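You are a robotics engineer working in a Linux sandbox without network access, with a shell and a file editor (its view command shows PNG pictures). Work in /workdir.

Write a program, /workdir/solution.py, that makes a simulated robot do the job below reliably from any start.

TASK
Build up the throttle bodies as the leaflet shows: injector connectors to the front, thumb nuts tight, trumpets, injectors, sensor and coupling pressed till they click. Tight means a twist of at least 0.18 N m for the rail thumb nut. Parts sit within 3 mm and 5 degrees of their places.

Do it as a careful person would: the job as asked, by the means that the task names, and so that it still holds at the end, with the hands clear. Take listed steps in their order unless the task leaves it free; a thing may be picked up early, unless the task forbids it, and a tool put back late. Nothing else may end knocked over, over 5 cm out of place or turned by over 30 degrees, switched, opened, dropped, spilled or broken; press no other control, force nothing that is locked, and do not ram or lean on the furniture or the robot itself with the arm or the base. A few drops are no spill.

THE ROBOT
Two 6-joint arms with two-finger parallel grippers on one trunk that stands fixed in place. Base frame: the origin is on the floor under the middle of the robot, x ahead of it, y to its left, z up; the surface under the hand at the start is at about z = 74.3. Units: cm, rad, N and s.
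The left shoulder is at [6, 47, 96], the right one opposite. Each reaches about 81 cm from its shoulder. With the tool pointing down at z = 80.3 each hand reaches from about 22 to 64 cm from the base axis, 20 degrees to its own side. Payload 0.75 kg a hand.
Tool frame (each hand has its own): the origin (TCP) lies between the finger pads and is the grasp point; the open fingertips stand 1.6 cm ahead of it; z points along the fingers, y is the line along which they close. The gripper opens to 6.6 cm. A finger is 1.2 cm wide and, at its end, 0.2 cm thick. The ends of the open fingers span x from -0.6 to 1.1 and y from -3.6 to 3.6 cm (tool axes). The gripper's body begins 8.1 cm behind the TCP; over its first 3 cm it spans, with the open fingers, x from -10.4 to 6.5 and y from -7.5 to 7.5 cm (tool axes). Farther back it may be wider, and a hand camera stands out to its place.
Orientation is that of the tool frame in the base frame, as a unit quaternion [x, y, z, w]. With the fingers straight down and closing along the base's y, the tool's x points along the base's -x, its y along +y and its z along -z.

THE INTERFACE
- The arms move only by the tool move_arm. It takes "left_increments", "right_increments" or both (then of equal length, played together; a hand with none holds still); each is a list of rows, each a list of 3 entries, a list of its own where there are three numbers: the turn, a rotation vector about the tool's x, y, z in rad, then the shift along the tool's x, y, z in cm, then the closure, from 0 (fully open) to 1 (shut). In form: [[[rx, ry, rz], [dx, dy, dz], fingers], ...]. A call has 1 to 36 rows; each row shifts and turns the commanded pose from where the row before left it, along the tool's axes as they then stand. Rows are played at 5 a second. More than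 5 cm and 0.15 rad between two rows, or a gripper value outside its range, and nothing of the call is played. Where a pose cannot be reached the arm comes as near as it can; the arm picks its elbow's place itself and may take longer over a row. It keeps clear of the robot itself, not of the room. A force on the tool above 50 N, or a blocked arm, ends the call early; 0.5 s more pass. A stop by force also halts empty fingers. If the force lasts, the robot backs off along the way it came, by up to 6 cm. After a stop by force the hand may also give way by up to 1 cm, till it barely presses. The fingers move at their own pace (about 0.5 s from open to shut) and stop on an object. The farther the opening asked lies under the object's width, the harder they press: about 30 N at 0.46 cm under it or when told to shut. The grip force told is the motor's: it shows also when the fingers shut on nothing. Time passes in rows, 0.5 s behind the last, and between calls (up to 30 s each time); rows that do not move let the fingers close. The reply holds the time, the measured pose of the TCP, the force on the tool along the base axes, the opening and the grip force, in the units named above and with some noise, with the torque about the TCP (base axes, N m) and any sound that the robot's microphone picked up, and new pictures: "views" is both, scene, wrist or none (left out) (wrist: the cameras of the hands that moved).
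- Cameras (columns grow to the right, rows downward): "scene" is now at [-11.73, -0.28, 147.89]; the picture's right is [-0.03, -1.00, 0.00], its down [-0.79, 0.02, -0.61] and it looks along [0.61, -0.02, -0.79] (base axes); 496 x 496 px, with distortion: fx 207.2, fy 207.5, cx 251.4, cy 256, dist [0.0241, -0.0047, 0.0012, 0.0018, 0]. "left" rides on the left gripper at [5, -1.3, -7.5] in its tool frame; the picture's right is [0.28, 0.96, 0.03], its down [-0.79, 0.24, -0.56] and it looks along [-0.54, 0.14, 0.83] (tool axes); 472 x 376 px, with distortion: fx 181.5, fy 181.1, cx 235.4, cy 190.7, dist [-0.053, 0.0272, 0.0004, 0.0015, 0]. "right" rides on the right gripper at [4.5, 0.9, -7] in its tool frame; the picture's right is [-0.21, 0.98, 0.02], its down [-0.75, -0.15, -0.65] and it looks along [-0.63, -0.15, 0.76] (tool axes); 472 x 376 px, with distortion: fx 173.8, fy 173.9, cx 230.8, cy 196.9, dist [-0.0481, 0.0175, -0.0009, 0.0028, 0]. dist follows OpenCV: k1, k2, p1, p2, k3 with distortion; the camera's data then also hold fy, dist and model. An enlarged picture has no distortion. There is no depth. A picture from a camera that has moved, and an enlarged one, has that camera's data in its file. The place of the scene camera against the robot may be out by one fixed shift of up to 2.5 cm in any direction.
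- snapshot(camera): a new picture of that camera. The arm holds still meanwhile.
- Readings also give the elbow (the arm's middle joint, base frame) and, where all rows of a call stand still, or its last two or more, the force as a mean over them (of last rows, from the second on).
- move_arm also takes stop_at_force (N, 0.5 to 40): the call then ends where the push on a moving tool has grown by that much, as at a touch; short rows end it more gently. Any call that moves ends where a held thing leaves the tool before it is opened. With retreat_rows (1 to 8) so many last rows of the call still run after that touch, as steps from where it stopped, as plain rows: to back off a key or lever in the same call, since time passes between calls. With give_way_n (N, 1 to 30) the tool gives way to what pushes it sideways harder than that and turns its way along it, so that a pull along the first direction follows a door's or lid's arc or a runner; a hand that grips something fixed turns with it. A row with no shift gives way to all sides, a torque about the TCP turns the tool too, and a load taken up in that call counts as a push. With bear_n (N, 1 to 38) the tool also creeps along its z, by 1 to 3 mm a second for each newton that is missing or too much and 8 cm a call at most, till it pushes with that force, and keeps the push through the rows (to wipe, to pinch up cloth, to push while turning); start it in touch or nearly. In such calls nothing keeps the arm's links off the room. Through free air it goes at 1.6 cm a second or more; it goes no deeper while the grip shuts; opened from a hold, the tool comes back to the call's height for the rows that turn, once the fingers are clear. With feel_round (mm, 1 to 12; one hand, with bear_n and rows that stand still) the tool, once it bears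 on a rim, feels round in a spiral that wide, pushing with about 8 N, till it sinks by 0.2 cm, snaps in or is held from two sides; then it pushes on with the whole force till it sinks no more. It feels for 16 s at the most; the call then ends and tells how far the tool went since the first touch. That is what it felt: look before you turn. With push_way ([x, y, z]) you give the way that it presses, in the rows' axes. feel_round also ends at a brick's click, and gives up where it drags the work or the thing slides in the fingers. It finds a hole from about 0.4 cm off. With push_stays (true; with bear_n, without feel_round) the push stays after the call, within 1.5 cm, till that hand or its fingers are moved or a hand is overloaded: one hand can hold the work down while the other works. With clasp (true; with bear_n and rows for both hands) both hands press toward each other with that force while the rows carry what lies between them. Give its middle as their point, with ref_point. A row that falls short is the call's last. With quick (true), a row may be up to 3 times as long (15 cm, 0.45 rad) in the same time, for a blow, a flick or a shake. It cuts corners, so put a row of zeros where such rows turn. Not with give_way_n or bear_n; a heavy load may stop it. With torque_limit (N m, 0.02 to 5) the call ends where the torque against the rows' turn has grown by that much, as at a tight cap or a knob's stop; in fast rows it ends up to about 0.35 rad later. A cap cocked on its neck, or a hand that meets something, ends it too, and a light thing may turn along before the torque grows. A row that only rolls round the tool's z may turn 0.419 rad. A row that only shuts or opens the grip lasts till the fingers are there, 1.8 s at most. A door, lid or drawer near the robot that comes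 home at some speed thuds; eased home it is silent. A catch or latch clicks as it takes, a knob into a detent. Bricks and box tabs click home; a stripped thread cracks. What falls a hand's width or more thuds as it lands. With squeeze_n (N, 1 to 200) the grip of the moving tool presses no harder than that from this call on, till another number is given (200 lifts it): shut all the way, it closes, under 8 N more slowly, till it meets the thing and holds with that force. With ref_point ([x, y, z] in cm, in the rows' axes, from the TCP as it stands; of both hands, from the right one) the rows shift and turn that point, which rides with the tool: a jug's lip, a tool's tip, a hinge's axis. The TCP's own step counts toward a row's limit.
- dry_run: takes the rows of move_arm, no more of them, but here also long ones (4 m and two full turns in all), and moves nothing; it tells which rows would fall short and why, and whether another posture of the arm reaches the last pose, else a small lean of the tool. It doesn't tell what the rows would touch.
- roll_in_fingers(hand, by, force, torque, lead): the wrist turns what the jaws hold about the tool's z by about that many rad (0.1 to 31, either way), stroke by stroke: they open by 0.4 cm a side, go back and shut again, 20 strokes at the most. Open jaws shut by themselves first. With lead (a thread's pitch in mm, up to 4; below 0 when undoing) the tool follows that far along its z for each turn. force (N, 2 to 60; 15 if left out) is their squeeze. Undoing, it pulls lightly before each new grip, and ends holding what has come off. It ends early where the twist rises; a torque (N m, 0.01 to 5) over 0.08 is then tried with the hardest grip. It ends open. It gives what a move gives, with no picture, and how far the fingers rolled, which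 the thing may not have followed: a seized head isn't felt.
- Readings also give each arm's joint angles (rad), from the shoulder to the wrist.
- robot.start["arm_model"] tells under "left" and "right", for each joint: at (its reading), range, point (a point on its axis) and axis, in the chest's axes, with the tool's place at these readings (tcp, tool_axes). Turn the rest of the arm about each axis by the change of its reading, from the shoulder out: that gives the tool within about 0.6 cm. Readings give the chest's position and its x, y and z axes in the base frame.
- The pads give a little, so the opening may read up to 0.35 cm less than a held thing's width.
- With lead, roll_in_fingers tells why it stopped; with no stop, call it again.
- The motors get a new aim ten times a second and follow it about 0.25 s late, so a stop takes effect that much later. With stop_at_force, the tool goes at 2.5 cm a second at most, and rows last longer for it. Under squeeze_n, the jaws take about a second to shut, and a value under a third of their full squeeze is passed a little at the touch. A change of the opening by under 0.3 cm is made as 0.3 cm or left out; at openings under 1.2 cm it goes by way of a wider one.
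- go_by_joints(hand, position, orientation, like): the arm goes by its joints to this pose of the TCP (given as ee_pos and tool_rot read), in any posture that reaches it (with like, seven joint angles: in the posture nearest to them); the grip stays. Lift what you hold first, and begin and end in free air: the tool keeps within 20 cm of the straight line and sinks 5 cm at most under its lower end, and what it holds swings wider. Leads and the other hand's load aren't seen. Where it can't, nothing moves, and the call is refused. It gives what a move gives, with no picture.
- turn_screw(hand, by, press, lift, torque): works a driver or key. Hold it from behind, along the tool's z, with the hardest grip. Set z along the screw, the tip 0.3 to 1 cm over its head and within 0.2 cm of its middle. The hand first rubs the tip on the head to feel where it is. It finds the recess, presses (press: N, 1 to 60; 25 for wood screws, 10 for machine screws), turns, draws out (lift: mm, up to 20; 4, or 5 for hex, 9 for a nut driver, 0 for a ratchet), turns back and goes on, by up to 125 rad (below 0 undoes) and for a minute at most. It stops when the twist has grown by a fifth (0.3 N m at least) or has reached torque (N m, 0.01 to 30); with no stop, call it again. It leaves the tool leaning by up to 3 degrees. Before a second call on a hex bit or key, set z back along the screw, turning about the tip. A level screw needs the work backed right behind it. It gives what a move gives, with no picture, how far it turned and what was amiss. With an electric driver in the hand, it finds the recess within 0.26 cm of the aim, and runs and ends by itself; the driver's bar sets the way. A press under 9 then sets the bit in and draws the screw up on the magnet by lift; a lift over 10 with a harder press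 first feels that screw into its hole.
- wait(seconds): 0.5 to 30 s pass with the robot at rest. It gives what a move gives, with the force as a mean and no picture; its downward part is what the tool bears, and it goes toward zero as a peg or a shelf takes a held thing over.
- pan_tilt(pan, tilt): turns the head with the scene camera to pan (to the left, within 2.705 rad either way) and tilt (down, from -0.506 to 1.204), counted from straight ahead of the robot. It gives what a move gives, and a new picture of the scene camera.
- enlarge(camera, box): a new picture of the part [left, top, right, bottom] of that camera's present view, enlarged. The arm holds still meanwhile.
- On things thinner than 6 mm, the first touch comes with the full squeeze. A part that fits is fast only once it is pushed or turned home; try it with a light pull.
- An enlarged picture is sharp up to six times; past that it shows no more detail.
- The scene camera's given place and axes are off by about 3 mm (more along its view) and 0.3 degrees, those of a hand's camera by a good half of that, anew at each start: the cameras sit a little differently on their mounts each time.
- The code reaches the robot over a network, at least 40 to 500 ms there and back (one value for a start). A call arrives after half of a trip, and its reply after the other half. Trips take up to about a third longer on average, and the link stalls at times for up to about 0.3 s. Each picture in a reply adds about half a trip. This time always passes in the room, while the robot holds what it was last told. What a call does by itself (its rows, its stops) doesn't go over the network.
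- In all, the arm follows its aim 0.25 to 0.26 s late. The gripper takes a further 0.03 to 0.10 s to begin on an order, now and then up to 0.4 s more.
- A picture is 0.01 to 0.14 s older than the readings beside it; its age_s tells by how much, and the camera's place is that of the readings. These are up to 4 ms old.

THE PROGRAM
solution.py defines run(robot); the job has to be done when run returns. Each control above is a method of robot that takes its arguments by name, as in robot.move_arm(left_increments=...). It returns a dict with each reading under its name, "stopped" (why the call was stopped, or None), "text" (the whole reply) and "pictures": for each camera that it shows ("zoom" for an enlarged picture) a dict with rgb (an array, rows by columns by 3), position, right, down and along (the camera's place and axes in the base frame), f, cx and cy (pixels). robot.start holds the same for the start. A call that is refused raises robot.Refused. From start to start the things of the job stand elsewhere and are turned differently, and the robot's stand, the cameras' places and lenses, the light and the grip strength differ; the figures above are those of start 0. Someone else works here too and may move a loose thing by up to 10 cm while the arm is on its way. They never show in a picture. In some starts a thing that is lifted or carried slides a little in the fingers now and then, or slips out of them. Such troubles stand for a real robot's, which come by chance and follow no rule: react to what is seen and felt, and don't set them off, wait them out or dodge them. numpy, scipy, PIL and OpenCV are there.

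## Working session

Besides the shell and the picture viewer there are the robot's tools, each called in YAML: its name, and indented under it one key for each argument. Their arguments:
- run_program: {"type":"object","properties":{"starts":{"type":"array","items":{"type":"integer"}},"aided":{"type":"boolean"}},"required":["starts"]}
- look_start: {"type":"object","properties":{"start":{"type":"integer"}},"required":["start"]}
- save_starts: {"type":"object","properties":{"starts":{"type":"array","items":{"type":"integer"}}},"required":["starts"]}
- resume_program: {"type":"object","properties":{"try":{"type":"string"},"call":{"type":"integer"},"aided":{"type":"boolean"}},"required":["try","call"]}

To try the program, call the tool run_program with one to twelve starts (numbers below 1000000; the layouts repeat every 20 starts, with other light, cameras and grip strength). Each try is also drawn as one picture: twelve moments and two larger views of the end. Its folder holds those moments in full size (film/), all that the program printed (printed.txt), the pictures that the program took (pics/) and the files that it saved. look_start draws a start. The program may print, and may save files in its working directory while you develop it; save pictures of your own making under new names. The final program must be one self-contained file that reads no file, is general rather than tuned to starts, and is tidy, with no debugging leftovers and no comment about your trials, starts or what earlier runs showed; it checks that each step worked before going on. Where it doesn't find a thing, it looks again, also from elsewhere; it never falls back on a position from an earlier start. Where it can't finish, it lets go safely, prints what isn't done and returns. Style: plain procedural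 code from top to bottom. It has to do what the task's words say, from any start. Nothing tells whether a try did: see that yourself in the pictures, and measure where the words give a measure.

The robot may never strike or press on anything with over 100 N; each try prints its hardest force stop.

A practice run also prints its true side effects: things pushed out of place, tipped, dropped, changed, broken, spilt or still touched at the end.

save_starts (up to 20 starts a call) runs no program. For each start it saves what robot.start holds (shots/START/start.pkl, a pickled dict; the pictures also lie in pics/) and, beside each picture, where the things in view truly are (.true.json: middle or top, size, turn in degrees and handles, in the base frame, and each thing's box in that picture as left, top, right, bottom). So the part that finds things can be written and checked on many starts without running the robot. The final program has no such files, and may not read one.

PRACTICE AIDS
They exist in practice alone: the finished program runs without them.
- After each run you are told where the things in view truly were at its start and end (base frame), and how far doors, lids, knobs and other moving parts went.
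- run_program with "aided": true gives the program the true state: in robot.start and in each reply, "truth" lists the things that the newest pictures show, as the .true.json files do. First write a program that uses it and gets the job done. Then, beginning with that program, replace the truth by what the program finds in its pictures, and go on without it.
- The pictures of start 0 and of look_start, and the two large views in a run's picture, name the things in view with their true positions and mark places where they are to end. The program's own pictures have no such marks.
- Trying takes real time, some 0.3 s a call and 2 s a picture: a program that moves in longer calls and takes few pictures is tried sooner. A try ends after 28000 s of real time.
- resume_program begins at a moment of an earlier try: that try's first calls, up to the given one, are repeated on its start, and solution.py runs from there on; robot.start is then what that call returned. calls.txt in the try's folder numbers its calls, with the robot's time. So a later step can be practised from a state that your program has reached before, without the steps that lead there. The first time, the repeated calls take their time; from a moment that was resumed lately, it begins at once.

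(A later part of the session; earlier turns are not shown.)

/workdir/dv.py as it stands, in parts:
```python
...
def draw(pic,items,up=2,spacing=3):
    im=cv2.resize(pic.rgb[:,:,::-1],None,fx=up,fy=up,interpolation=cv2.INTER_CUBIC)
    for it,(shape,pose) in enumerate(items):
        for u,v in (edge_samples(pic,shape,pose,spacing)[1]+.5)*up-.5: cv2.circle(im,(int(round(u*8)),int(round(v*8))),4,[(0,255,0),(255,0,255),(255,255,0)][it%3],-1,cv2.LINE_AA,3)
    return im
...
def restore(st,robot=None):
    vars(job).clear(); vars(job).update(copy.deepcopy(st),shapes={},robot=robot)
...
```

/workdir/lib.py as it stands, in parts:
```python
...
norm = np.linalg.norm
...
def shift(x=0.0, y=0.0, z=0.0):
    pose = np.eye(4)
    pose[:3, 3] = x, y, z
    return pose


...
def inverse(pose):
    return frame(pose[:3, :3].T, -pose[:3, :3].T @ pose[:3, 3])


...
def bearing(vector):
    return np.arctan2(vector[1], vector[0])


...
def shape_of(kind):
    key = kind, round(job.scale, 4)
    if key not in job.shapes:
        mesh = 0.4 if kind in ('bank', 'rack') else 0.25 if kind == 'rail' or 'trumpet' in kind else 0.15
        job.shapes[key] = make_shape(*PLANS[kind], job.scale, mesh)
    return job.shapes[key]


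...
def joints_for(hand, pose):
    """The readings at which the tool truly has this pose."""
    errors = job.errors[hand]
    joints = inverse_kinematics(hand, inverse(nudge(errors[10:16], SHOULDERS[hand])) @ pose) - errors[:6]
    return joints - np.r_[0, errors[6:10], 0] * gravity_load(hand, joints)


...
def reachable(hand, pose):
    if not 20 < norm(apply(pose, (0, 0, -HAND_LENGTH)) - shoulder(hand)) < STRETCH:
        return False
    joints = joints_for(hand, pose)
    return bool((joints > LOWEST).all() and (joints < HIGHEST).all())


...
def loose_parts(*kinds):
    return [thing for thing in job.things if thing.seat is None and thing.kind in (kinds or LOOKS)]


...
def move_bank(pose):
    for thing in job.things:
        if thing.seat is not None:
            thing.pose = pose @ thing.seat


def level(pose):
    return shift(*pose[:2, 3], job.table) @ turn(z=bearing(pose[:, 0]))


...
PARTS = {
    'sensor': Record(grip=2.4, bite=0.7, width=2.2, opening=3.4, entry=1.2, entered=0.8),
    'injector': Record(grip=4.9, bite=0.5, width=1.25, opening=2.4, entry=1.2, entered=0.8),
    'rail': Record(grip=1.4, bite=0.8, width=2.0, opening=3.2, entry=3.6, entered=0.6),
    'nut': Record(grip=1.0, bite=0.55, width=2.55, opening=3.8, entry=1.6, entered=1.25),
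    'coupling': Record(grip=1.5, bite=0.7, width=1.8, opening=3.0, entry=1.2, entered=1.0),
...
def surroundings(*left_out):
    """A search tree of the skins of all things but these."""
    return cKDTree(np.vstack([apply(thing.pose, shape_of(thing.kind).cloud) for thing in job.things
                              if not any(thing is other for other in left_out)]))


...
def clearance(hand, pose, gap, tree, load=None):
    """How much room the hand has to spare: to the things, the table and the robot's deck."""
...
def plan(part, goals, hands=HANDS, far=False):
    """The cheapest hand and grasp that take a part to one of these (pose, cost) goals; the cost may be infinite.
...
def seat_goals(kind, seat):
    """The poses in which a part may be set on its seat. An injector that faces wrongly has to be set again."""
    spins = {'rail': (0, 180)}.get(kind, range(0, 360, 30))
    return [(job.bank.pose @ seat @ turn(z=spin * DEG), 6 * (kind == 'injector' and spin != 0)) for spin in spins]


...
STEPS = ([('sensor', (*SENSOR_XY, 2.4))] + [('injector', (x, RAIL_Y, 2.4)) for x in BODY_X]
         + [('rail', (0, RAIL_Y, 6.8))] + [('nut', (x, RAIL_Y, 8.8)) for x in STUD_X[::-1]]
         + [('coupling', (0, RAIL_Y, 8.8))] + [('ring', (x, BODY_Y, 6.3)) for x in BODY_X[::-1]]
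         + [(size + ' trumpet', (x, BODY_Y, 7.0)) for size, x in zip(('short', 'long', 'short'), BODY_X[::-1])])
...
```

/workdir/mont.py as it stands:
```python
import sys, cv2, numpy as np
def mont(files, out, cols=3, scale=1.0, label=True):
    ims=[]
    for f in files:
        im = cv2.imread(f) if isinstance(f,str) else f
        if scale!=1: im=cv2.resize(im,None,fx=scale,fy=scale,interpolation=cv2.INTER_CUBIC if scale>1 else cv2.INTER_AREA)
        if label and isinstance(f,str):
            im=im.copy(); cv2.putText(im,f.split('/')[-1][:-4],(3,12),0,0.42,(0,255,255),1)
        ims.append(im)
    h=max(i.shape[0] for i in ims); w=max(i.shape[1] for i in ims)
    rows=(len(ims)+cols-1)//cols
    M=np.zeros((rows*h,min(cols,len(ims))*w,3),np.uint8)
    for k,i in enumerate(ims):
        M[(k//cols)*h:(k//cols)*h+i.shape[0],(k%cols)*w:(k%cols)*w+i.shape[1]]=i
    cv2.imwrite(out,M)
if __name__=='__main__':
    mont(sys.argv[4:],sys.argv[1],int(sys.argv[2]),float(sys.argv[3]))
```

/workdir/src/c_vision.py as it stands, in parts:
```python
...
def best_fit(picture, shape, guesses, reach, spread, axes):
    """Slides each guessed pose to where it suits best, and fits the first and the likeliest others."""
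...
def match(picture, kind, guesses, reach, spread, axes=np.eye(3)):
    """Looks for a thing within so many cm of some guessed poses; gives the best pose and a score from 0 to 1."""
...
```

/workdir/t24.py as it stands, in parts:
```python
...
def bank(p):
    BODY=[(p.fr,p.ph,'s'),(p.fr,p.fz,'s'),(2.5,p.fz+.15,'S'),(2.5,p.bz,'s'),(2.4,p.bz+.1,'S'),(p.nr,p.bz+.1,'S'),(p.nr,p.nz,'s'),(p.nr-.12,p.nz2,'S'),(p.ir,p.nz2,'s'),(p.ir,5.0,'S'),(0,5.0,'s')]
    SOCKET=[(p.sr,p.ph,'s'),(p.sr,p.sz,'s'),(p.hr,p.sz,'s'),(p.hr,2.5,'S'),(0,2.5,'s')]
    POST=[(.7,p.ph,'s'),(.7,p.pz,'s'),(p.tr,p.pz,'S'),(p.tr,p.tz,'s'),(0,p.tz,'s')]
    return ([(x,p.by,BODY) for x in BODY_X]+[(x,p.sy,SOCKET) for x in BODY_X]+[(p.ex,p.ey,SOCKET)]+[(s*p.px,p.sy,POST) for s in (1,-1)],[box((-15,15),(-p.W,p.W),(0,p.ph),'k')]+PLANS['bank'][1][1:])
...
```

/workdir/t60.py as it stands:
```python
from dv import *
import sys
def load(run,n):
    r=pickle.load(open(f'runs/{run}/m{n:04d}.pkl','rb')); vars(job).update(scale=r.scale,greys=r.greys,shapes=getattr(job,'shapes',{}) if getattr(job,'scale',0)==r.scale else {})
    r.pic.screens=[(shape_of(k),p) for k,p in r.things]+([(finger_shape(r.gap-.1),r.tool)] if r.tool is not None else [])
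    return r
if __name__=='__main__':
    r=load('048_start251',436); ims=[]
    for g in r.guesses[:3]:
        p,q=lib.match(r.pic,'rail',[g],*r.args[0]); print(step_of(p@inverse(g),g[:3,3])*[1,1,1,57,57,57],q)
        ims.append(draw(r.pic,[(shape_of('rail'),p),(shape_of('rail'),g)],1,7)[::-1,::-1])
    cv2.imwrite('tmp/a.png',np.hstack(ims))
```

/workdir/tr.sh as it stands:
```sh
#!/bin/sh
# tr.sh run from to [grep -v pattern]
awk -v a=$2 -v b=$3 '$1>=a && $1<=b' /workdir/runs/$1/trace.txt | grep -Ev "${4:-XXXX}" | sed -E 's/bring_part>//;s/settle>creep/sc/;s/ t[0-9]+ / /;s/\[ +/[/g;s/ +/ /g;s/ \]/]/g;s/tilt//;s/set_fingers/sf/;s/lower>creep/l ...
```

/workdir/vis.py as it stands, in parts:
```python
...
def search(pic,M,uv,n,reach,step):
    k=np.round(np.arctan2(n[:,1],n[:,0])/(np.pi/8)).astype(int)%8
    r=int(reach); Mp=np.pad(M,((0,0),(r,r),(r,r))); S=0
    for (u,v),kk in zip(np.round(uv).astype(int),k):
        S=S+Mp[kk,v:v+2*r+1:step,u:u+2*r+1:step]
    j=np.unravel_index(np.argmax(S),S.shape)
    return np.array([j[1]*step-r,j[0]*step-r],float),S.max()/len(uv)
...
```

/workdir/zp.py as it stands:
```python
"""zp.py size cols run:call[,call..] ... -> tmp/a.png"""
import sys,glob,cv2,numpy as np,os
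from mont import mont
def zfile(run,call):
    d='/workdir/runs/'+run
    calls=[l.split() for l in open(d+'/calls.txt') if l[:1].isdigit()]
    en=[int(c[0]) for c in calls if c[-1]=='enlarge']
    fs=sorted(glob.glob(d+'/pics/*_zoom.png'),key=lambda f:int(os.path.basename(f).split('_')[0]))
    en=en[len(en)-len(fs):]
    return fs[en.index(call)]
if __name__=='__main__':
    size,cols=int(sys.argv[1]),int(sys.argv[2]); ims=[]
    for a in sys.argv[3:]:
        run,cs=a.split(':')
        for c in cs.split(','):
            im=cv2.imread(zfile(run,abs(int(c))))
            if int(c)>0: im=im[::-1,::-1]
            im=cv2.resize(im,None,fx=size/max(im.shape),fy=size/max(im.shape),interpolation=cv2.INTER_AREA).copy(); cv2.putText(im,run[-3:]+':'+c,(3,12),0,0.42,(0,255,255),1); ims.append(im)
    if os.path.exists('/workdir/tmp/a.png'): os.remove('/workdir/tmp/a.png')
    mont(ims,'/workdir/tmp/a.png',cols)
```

```bash
cd /workdir && ./tr.sh 048_start250 936 946 'identify' | cut -c1-115; ./tr.sh 048_start250 975 1000 'identify|hardest at 50 N.} $' | cut -c1-115; cat > t65.py <<'E'
from t60 import *
L=pickle.load(open('runs/048_start249/log.pkl','rb')); r=pickle.load(open('runs/048_start249/m0377.pkl','rb')); restore(L['states']['2'][1]); move_bank(level(job.bank.pose))
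p=lib.loose_parts('injector')[0]; seat=shift(-7.5*job.scale,-3.4*job.scale,2.4*job.scale); tree=surroundings(p)
w=plan(p,seat_goals('injector',seat)); print(w.cost,w.hand,(w.goal@w.grasp)[:3,2],bearing((inverse(job.bank.pose)@w.goal)[:,0])/DEG)
g=inverse(r.pose)@r.tool
for G,c in seat_goals('injector',seat):
    P=shift(z=.3)@G@g; print(P[:3,2],reachable('left',P),joints_for('left',P),round(clearance('left',P,.7,tree),2))
E
python3 t65.py | cut -c1-150
```

```text
936 seek>lo r long trumpet p[0.01 2.08 6.81] [1.1 -0.6] yaw150.1 F[-3 -3 3] gap5.02 g32.4 T-0.01 
937 seek>lo r long trumpet p[-0.06 2.24 6.7] [1.5 -0.7] yaw150.2 F[-3 -4 5] gap4.99 g31.9 T0.01 
938 seek>lo r long trumpet p[-0.14 2.29 6.66] [1.4 -0.9] yaw150.1 F[0 0 7] gap4.99 g31.5 T-0.03 
939 seek>lo r long trumpet p[0.03 2.25 6.29] [0.9 -1.] yaw149.7 F[-1 -3 7] gap4.81 g25.8 T0.01 
940 seek>lo r long trumpet p[0. 2.23 6.26] [0.7 -1.] yaw150.3 F[-1 -5 10] gap4.79 g32.1 T-0.01 
941 insert>draw_off>relax r long trumpet p[0. 2.21 6.24] [0.6 -1.1] yaw150.4 F[-2 -4 -4] gap4.79 g32.2 T0.03 
942 insert>draw_off>sf r - p[-0.1 2.32 10.7] [-6.4 6.5] yaw-25.6 F[0 0 -1] gap6.59 g0.0 T-0.05 
943 insert>draw_off>creep r - p[0.24 2.06 14.04] [-7.4 6.9] yaw-25.6 F[4 6 -2] gap6.59 g0.0 T-0.02 
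944 inspect>hover>travel r - p[0.3 1.94 17.12] [-2.9 1.3] yaw-29.5 F[1 2 4] gap5.5 g0.0 T0.0 
945 SEE see_bank r bank [-0. 0.04 0.04 0.06 -0.08 0.12] q 0.59
946 SEE inspect r long trumpet [0.03 0.12 -1.28 -1.12 1.25 -0.07] q 0.56
946 SITS long trumpet [-0.06 2.06 7.01] [-0.5 0.2] 150.2
975 inspect>hover>travel r - p[0.04 1.94 17.07] [-2.4 1.3] yaw-30.3 F[2 2 4] gap5.56 g0.1 T-0.03 
976 SEE see_bank r bank [-0.34 0.34 0.08 -0.38 -0.05 -0.95] q 0.54
977 SEE inspect r long trumpet [-0.07 0.04 -1.34 0.56 0.07 -0.02] q 0.56
977 SITS long trumpet [-0.07 2.02 6.95] [0.1 0.3] 150.2
978 push_home>sc r - p[0.15 1.97 13.09] [-0.7 0.3] yaw-29.9 F[-2 -5 0] gap4.06 g0.2 T-0.01 
979 push_home>sc r - p[0.18 1.86 12.94] [-0.5 -0.4] yaw-30.0 F[0 0 -4] gap4.06 g0.0 T-0.01 
980 push_home>sc r - p[-0.02 2.06 13.12] [-0.7 0.7] yaw-29.7 F[1 -1 -4] gap4.06 g0.2 T-0.05 
981 push_home>lo r - p[-0.27 2.16 12.89] [-1.2 0.7] yaw-29.7 F[1 -1 3] gap4.06 g0.1 T-0.05 
982 push_home>lo r - p[-0.25 1.98 12.58] [-1.1 0.4] yaw-29.7 F[2 3 5] gap4.06 g0.1 T0.02 
983 push_home>lo r - p[-0.19 1.91 12.51] [-1.1 -0.3] yaw-30.0 F[-5 -7 6] gap4.06 g0.0 T0.02 
984 push_home>lo r - p[-0.15 1.92 12.52] [-0.7 0.3] yaw-29.7 F[-6 -4 9] gap4.07 g0.8 T-0.07 
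985 push_home>press r - p[-0.21 1.89 12.48] [-0.9 0.2] yaw-29.6 F[0 2 14] gap4.06 g0.1 T-0.05 
986 push_home>press r - p[-0.23 1.89 12.44] [-0.9 0.] yaw-29.6 F[0 3 18] gap4.03 g0.1 T-0.06 
987 push_home>press r - p[-0.23 1.86 12.41] [-0.9 -0.] yaw-29.6 F[-1 4 21] gap4.02 g0.1 T-0.02 
988 push_home>press r - p[-0.24 1.84 12.41] [-0.9 -0.1] yaw-29.7 F[0 3 25] gap4.01 g0.1 T-0.06 
989 push_home>press r - p[-0.13 2.02 12.46] [-0.8 -0.] yaw-29.7 F[-1 -1 30] gap4.06 g0.1 T-0.05 snap
990 push_home>press r - p[-0.15 2.02 12.43] [-0.9 -0.] yaw-29.7 F[-3 -2 12] gap4.07 g0.9 T-0.03 
991 push_home>draw_off>relax r - p[-0.08 1.96 12.49] [-0.6 -0.2] yaw-29.9 F[-2 -4 -1] gap4.06 g0.1 T-0.01 
992 push_home>draw_off>sf r - p[-0.12 1.98 12.48] [-0.7 -0.1] yaw-29.9 F[0 0 0] gap3.16 g0.1 T0.01 
993 push_home>draw_off>creep r - p[-0.05 1.91 15.45] [-2.6 0.6] yaw-29.3 F[2 5 -4] gap3.16 g0.1 T0.0 
993 MARK 12
995 survey>park>travel r - p[54.58 8.34 25.78] [-0.3 -0.3] yaw-109.2 F[3 0 3] gap3.16 g0.1 T-0.03 
998 SEE bank_in s bank [0.33 -0.31 -0. 0.02 -0.01 0.94] q 0.62
999 pick>grip>travel r - p[23.65 18.74 7.52] [-0.7 0.5] yaw-59.7 F[2 0 3] gap6.56 g0.0 T0.0 
1000 SEE see_loose r short trumpet [-0.21 0.11 0.03 -0.54 0.26 0.01] q 0.91
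9.38937405757251 left [-0.53 -0.   -0.85] -149.99999999999997
[ 0.58 -0.36 -0.74] True [-1.34  0.45  2.01  1.44  0.5  -2.06] -2.51
[ 0.68 -0.02 -0.74] True [-1.43  0.61  1.71  1.01  0.93 -2.09] -2.51
[ 0.6   0.32 -0.74] True [-1.42  0.82  1.29  0.75  1.37 -2.22] -2.5
[ 0.36  0.58 -0.74] True [-1.34  1.09  0.74  0.57  1.83 -2.4 ] -1.31
[ 0.02  0.68 -0.74] False [-1.24  1.33  0.24  0.36  2.23 -2.71] 1.01
[-0.32  0.6  -0.74] False [-1.12  1.33  0.24  0.01  2.29  3.04] 0.24
[-0.58  0.36 -0.74] False [-1.    1.33  0.24 -0.33  2.2   2.52] 0.11
[-0.68  0.02 -0.74] True [-0.9   1.02  0.86 -0.51  1.74  2.26] 0.08
[-0.6  -0.32 -0.74] True [-0.83  0.77  1.37 -0.7   1.29  2.09] 0.14
[-0.36 -0.58 -0.74] True [-0.83  0.57  1.77 -0.98  0.85  1.97] -0.31
[-0.02 -0.68 -0.74] True [-0.94  0.43  2.05 -1.47  0.41  1.97] -0.18
[ 0.32 -0.6  -0.74] False [-1.15  0.38  2.15  2.8   0.12 -2.86] -1.0
```

```bash
cd /workdir && grep -n "def circle" -A6 src/*.py; grep -n "def viewpoint" -A14 src/e_calibrate.py; ./tr.sh 048_start245 397 424 | cut -c1-100; ls runs/048_start245/film | tail -4; rm -f tmp/a.png; python3 zp.py 400 4 048_start245:-400,406,407,408,410,411,412,413,414,415,416,417,418,419,420,421
```

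```text
src/b_shapes.py:52:def circle(radius, mesh):
src/b_shapes.py-53-    angles = 2 * np.pi * fractions(2 * np.pi * radius, mesh)
src/b_shapes.py-54-    return np.c_[np.cos(angles), np.sin(angles)]
src/b_shapes.py-55-
src/b_shapes.py-56-
src/b_shapes.py-57-def trumpet(height, colour):
src/b_shapes.py-58-    smooth = colour.upper()
83:def viewpoint(hand, target, way, radius, height, roll):
84-    """The tool pose that shows a target to the hand's camera, with the wrist so placed against the shoulder."""
85-    wrist = SHOULDERS[hand] + (radius * np.cos(way), radius * np.sin(way), height)
86-    line = unit(target - wrist)
87-    return shift(*wrist) @ pointing(bearing(line), np.arccos(-line[2]), roll) @ turn(y=0.03) @ shift(z=HAND_LENGTH)
88-
89-
90-def calibrate():
91-    """Shows the bank to each hand's camera from many postures and works out where the arms truly are."""
92-    views = [view for view in [sight_bank('scene', 0.01)] if view]
93-    postures = ((20, 42, 24, 0), (0, 52, 22, 0), (-14, 50, 22, -60), (-25, 36, 24, -20), (0, 34, 30, 70),
94-                (14, 53, 21, 80), (40, 52, 16, 20), (55, 36, 18, -50))
95-    for hand in HANDS:
96-        side, count, fingers = np.sign(SHOULDERS[hand][1]), 0, []
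97-        for way, radius, height, roll in postures:
398 survey>park>travel r - p[53.93 6.57 25.51] [-0.4 0.] yaw-109.8 F[2 0 4] gap5.51 g0.1 T0.02 
401 SEE bank_in s bank [0.46 0.06 0.02 -0.02 -0. -0.48] q 0.69
404 SEE bank_in s bank [-0. 0. 0.02 -0.01 -0. -0.] q 0.69
405 survey>travel l - p[-15.29 11.98 21.64] [3.9 4.4] yaw-133.5 F[2 -1 4] gap2.41 g0.1 T-0.05 
407 SEE identify injector [26.3 -6.7 77.8] up 1.0 q 0.64
408 SEE identify injector [25.5 -14. 77.8] up 1.0 q 0.7
409 SEE identify injector [25.6 -6.2 77.8] up 1.0 q 0.69
411 survey>park>travel l - p[-62.62 4.89 25.77] [-0.2 0.2] yaw-69.3 F[0 0 4] gap2.41 g0.1 T-0.03 
412 survey>travel r - p[6.49 12.41 21.36] [-3.6 4.1] yaw-45.1 F[1 0 3] gap5.51 g0.0 T0.02 
415 survey>park>travel r - p[53.83 6.33 25.76] [-0.2 0.1] yaw-109.4 F[2 0 3] gap5.51 g0.0 T0.04 
416 survey>travel l - p[-23.21 -5.22 21.67] [-1.6 0.2] yaw-179.4 F[0 -1 4] gap2.41 g0.0 T-0.01 
418 SEE identify injector [26.6 -6.4 78.6] up 1.0 q 0.62
419 SEE identify injector [26.6 -15.1 77.8] up 1.0 q 0.63
421 survey>park>travel l - p[-62.55 4.9 25.83] [-0.2 0.3] yaw-69.1 F[1 0 3] gap2.41 g0.1 T-0.04 
423 pick>grip>travel r - p[2.97 -3.88 10.67] [-8.8 1.7] yaw-6.4 F[1 2 3] gap4.54 g0.0 T0.01 
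424 SEE see_loose r injector [-0.87 1.22 -3.05 20.39 115.45 114.96] q 0.33
424 PRINT Trying again: the injector is not where it was
08_1158s.png
09_1363s.png
10_1680s.png
11_1993s.pngTraceback (most recent call last):
  File "/workdir/zp.py", line 16, in <module>
    im=cv2.imread(zfile(run,abs(int(c))))
                  ~~~~~^^^^^^^^^^^^^^^^^
  File "/workdir/zp.py", line 10, in zfile
    return fs[en.index(call)]
              ~~~~~~~~^^^^^^
ValueError: 410 is not in list
```

```bash
cd /workdir && rm -f tmp/a.png; python3 zp.py 470 3 048_start245:-399,406,417; python3 -c "
import cv2,numpy as np
a=cv2.imread('tmp/a.png'); b=cv2.imread('runs/048_start245/film/11_1993s.png'); b=cv2.resize(b,(b.shape[1]*a.shape[0]//b.shape[0],a.shape[0])); cv2.imwrite('tmp/a.png',np.hstack([a,b]))"
```

```text
(no output)
```

View /workdir/tmp/a.png

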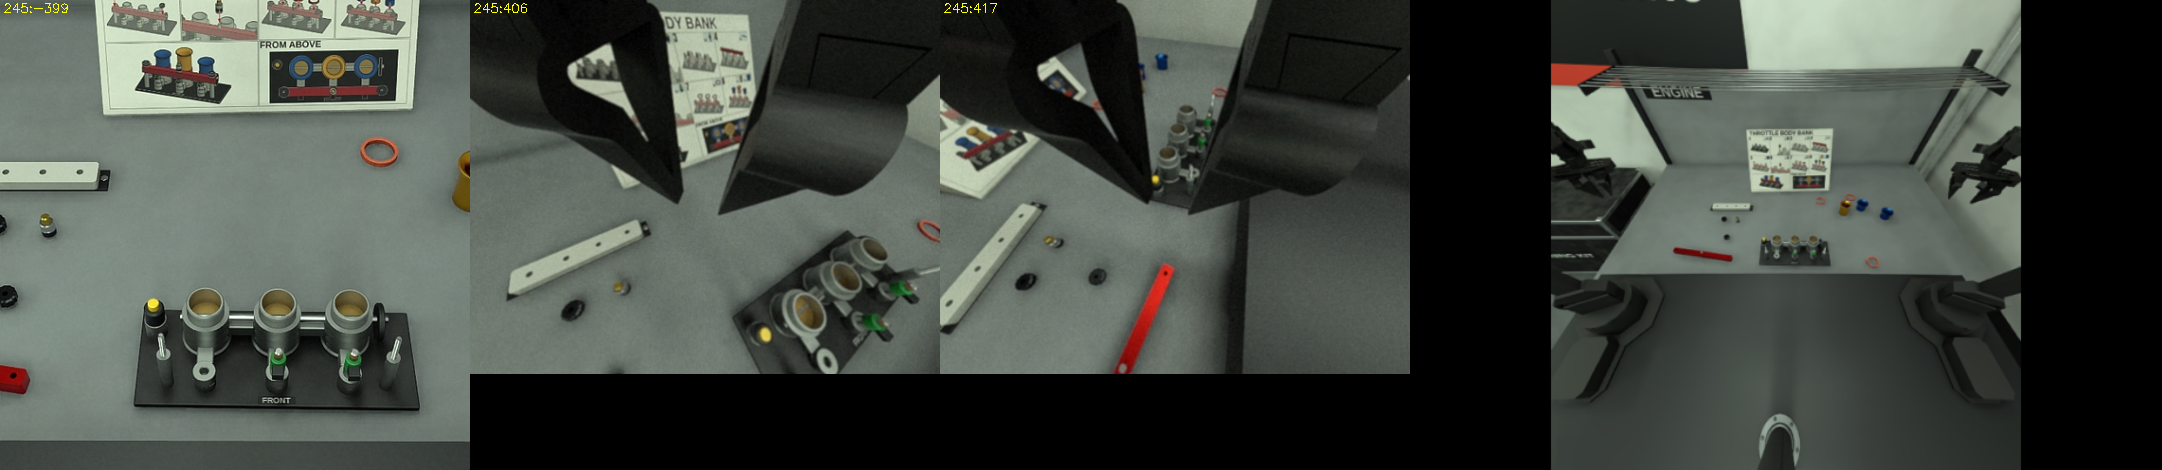

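```bash
cd /workdir && cat ed.py && cp -r src old/src_ctx8 && sed -n 45,56p src/b_shapes.py && sed -n 1,60p src/a_geometry.py | head -70; cat wrap.py
```

```text
import glob,re
def setdef(name,new,after=None):
    """replace a top-level def (or add after another one)"""
    for p in sorted(glob.glob('/workdir/src/*.py')):
        s=open(p).read(); m=re.search(r'^def %s\(.*?(?=^\S|\Z)'%(after or name),s.replace('\ndef ','\ndef '),re.S|re.M) if False else None
        i=s.find('\ndef %s('%(after or name))
        if i<0: continue
        m=re.search(r'\n\n\n(?=\S)',s[i:]); j=i+m.start() if m else len(s.rstrip('\n'))
        new=new.strip('\n')
        s=s[:j]+'\n\n\n'+new+s[j:] if after else s[:i]+'\n'+new+s[j:] if new else s[:i-2]+s[j:]
        open(p,'w').write(s); return
    raise SystemExit('no def '+(after or name))
def sub(a,b):
    hits=[p for p in glob.glob('/workdir/src/*.py') if a in open(p).read()]
    assert len(hits)==1 and open(hits[0]).read().count(a)==1,(a,hits)
    s=open(hits[0]).read(); open(hits[0],'w').write(s.replace(a,b))


def fractions(length, mesh):
    count = max(1, round(length / mesh))
    return (np.arange(count) + 0.5) / count


def circle(radius, mesh):
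    angles = 2 * np.pi * fractions(2 * np.pi * radius, mesh)
    return np.c_[np.cos(angles), np.sin(angles)]


"""Builds up the throttle body bank as its leaflet shows. Units: cm, rad, N; poses are 4 x 4 matrices.

The head camera finds the things, both arms are calibrated on the bank, and the hand cameras guide every grasp and
every fit by matching the shapes below to the pictures. World frame: the base frame as the head camera has it.
"""
from itertools import product
from types import SimpleNamespace as Record

import cv2
import numpy as np
from scipy.spatial import ConvexHull, cKDTree
from scipy.spatial.transform import Rotation

HANDS = ('left', 'right')
DEG = np.pi / 180
UP = np.array([0, 0, 1.0])
norm = np.linalg.norm
job = Record()


class Trouble(Exception):
    """A step did not come off."""


# ---------------------------------------------------------------- poses

def shift(x=0.0, y=0.0, z=0.0):
    pose = np.eye(4)
    pose[:3, 3] = x, y, z
    return pose


def turn(x=0.0, y=0.0, z=0.0):
    pose = np.eye(4)
    pose[:3, :3] = cv2.Rodrigues(np.array([x, y, z], float))[0]
    return pose


def frame(axes, origin):
    pose = shift(*origin)
    pose[:3, :3] = axes
    return pose


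def inverse(pose):
    return frame(pose[:3, :3].T, -pose[:3, :3].T @ pose[:3, 3])


def apply(pose, points):
    return np.asarray(points, float) @ pose[:3, :3].T + pose[:3, 3]


def nudge(step, pivot):
    """The motion that turns by step[3:] about the pivot and shifts by step[:3]."""
    return shift(*(pivot + step[:3])) @ turn(*step[3:]) @ shift(*-pivot)


def step_of(motion, pivot=np.zeros(3)):
    """The inverse of nudge."""
    return np.r_[apply(motion, pivot) - pivot, Rotation.from_matrix(motion[:3, :3]).as_rotvec()]
import sys; sys.path.insert(0,'/workdir')
from dv import *
def run(robot): whole(robot)
```

```bash
cd /workdir && cat > ent.py <<'E'
import sys,re,glob,collections,pickle,numpy as np
from dv import *
res=collections.defaultdict(list)
for pre in sys.argv[1:]:
  for d in sorted(glob.glob(f'runs/{pre}*')):
    sc=list(pickle.load(open(d+'/log.pkl','rb'))['states'].values())[0][1]['scale']; P=[]
    for l in open(d+'/trace.txt'):
        w=l.split()
        if len(w)>4 and w[2].endswith('seek>lower>creep'): P.append(np.array(re.search(r' p\[(.*?)\]',l).group(1).split(),float))
        if len(w)>4 and w[2].endswith('insert>draw_off>relax') and w[4]!='ring':
            k=w[4]+' trumpet'*(w[4] in('short','long')); S=min((np.array(p)*sc for kk,p in STEPS if kk==k),key=lambda s:norm(s-P[-1]))
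            D=np.array(P)-S; e=D[(D[:,2]<PARTS[k].entered*sc).argmax()]; stops=[D[i,2] for i in range(1,len(D)-3) if abs(D[i,2]-D[i-1,2])<.02]
            res[k,round(S[0]/sc) if k=='nut' else 0,w[3]].append(np.r_[e[:2],D[-1,2],np.median(stops) if stops else np.nan]); P=[]
for k,v in sorted(res.items()): v=np.array(v); print(k,len(v),'mean',np.nanmean(v,0),'sd',np.nanstd(v,0),'endmax',v[:,2].max().round(2),'stopmin',np.nanmin(v[:,3]).round(2))
E
python3 -W ignore ent.py 042 048
```

```text
('coupling', 0, 'l') 14 mean [0.06 0.09 0.72 1.12] sd [0.08 0.11 0.11 0.05] endmax 0.89 stopmin 1.04
('coupling', 0, 'r') 1 mean [-0.15  0.08  0.65  1.08] sd [0. 0. 0. 0.] endmax 0.65 stopmin 1.08
('injector', 0, 'l') 60 mean [-0.02  0.01  0.26  1.02] sd [0.09 0.07 0.21 0.04] endmax 0.59 stopmin 0.98
('injector', 0, 'r') 3 mean [-0.04 -0.02  0.4    nan] sd [0.05 0.04 0.14  nan] endmax 0.56 stopmin nan
('long trumpet', 0, 'r') 9 mean [ 0.03 -0.06  0.03   nan] sd [0.08 0.07 0.18  nan] endmax 0.18 stopmin nan
('nut', -12, 'l') 15 mean [-0.09  0.06  0.72  1.63] sd [0.04 0.05 0.07 0.05] endmax 0.84 stopmin 1.55
('nut', 12, 'l') 15 mean [0.01 0.1  0.58 1.4 ] sd [0.07 0.04 0.08 0.22] endmax 0.7 stopmin 0.79
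('rail', 0, 'l') 13 mean [ 0.01  0.08 -0.18  2.82] sd [0.14 0.07 0.24 0.41] endmax 0.42 stopmin 2.32
('rail', 0, 'r') 2 mean [-0.03  0.07 -0.04  2.59] sd [0.06 0.18 0.13 0.25] endmax 0.09 stopmin 2.34
('sensor', 0, 'l') 20 mean [-0.1   0.01  0.07  1.08] sd [0.05 0.05 0.08 0.06] endmax 0.15 stopmin 0.97
('short trumpet', 0, 'r') 16 mean [ 0.   -0.03  0.15  0.7 ] sd [0.08 0.07 0.18 0.  ] endmax 0.66 stopmin 0.7
```

```bash
cd /workdir && cat > t66.py <<'E'
from t60 import *
import glob,os
ims=[]
for d in sorted(glob.glob('runs/048*')+glob.glob('runs/042*')):
    run=os.path.basename(d)
    for l in open(d+'/trace.txt'):
        w=l.split()
        if w[1]=='SEE' and w[2] in('see_loose','see_load','inspect') and w[4]=='injector' and float(w[-1])>.5:
            r=load(run,int(w[0])); a=r.args[0]; ax=a[2] if len(a)>2 else np.eye(3); sh=shape_of('injector')
            if run[:3]=='048' and abs(bearing((inverse(r.guesses[0])@r.pose)[:,0]))<8*DEG: continue
            if run[:3]=='042' and not run.endswith(sys.argv[1]): continue
            p,q=best_fit(r.pic,sh,r.guesses,a[0],a[1],ax); p2,q2=lib.match(r.pic,'injector',r.guesses,*a); s=bearing((inverse(p)@p2)[:,0])/DEG
            if abs(s)>4:
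                print(run,w[0],w[2],round(q,3),round(q2,3),round(s)); ims+=[cv2.resize(draw(r.pic,[(sh,x)],1,6)[::-1,::-1],None,fx=.7,fy=.7,interpolation=cv2.INTER_AREA) for x in(p,p2)]
mont(ims[:18],'tmp/a.png',6)
E
grep -l "SITS injector.* -\?1[5-9]\.[0-9]$" runs/042*/trace.txt; rm -f tmp/a.png; python3 t66.py $(grep -l "SITS injector.* -\?1[5-9]\.[0-9]$" runs/042*/trace.txt | head -1 | sed -E 's/.*start([0-9]+).*/\1/')
```

```text
runs/042_start226/trace.txt
042_start226 383 see_load 0.537 0.588 21
042_start226 391 see_load 0.524 0.656 19
042_start226 406 inspect 0.703 0.796 7
042_start226 417 see_load 0.604 0.72 7
042_start226 420 see_load 0.555 0.731 22
042_start226 423 see_load 0.551 0.711 21
042_start226 425 see_load 0.513 0.687 19
042_start226 426 see_load 0.553 0.75 18
042_start226 443 see_load 0.51 0.755 15
042_start226 446 see_load 0.512 0.739 17
042_start226 469 see_load 0.537 0.74 17
042_start226 486 see_load 0.507 0.673 16
042_start226 487 see_load 0.527 0.775 16
042_start226 509 see_load 0.529 0.769 18
042_start226 527 see_load 0.54 0.779 20
042_start226 529 see_load 0.508 0.668 22
042_start226 530 see_load 0.542 0.746 20
042_start226 533 see_load 0.563 0.736 15
042_start226 552 see_load 0.533 0.765 19
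042_start226 571 see_load 0.518 0.759 15
042_start226 587 see_load 0.521 0.716 18
042_start226 588 see_load 0.511 0.746 16
042_start226 605 see_load 0.54 0.792 18
042_start226 608 see_load 0.544 0.765 19
042_start226 611 see_load 0.57 0.736 18
042_start226 647 see_load 0.544 0.763 16
042_start226 662 see_load 0.511 0.657 19
042_start226 663 see_load 0.583 0.785 18
042_start226 665 see_load 0.529 0.712 21
042_start226 666 see_load 0.567 0.789 19
042_start226 668 see_load 0.532 0.683 22
042_start226 669 see_load 0.558 0.748 20
048_start246 387 inspect 0.814 0.816 43
048_start246 389 see_loose 0.818 0.853 -41
048_start246 398 see_load 0.768 0.799 -16
048_start246 402 see_load 0.757 0.754 -32
048_start246 405 see_load 0.737 0.773 50
048_start251 356 see_load 0.682 0.74 48
048_start251 359 see_load 0.781 0.793 -45
048_start253 306 inspect 0.672 0.743 12
048_start258 264 inspect 0.635 0.718 14
048_start259 294 inspect 0.613 0.704 12
```

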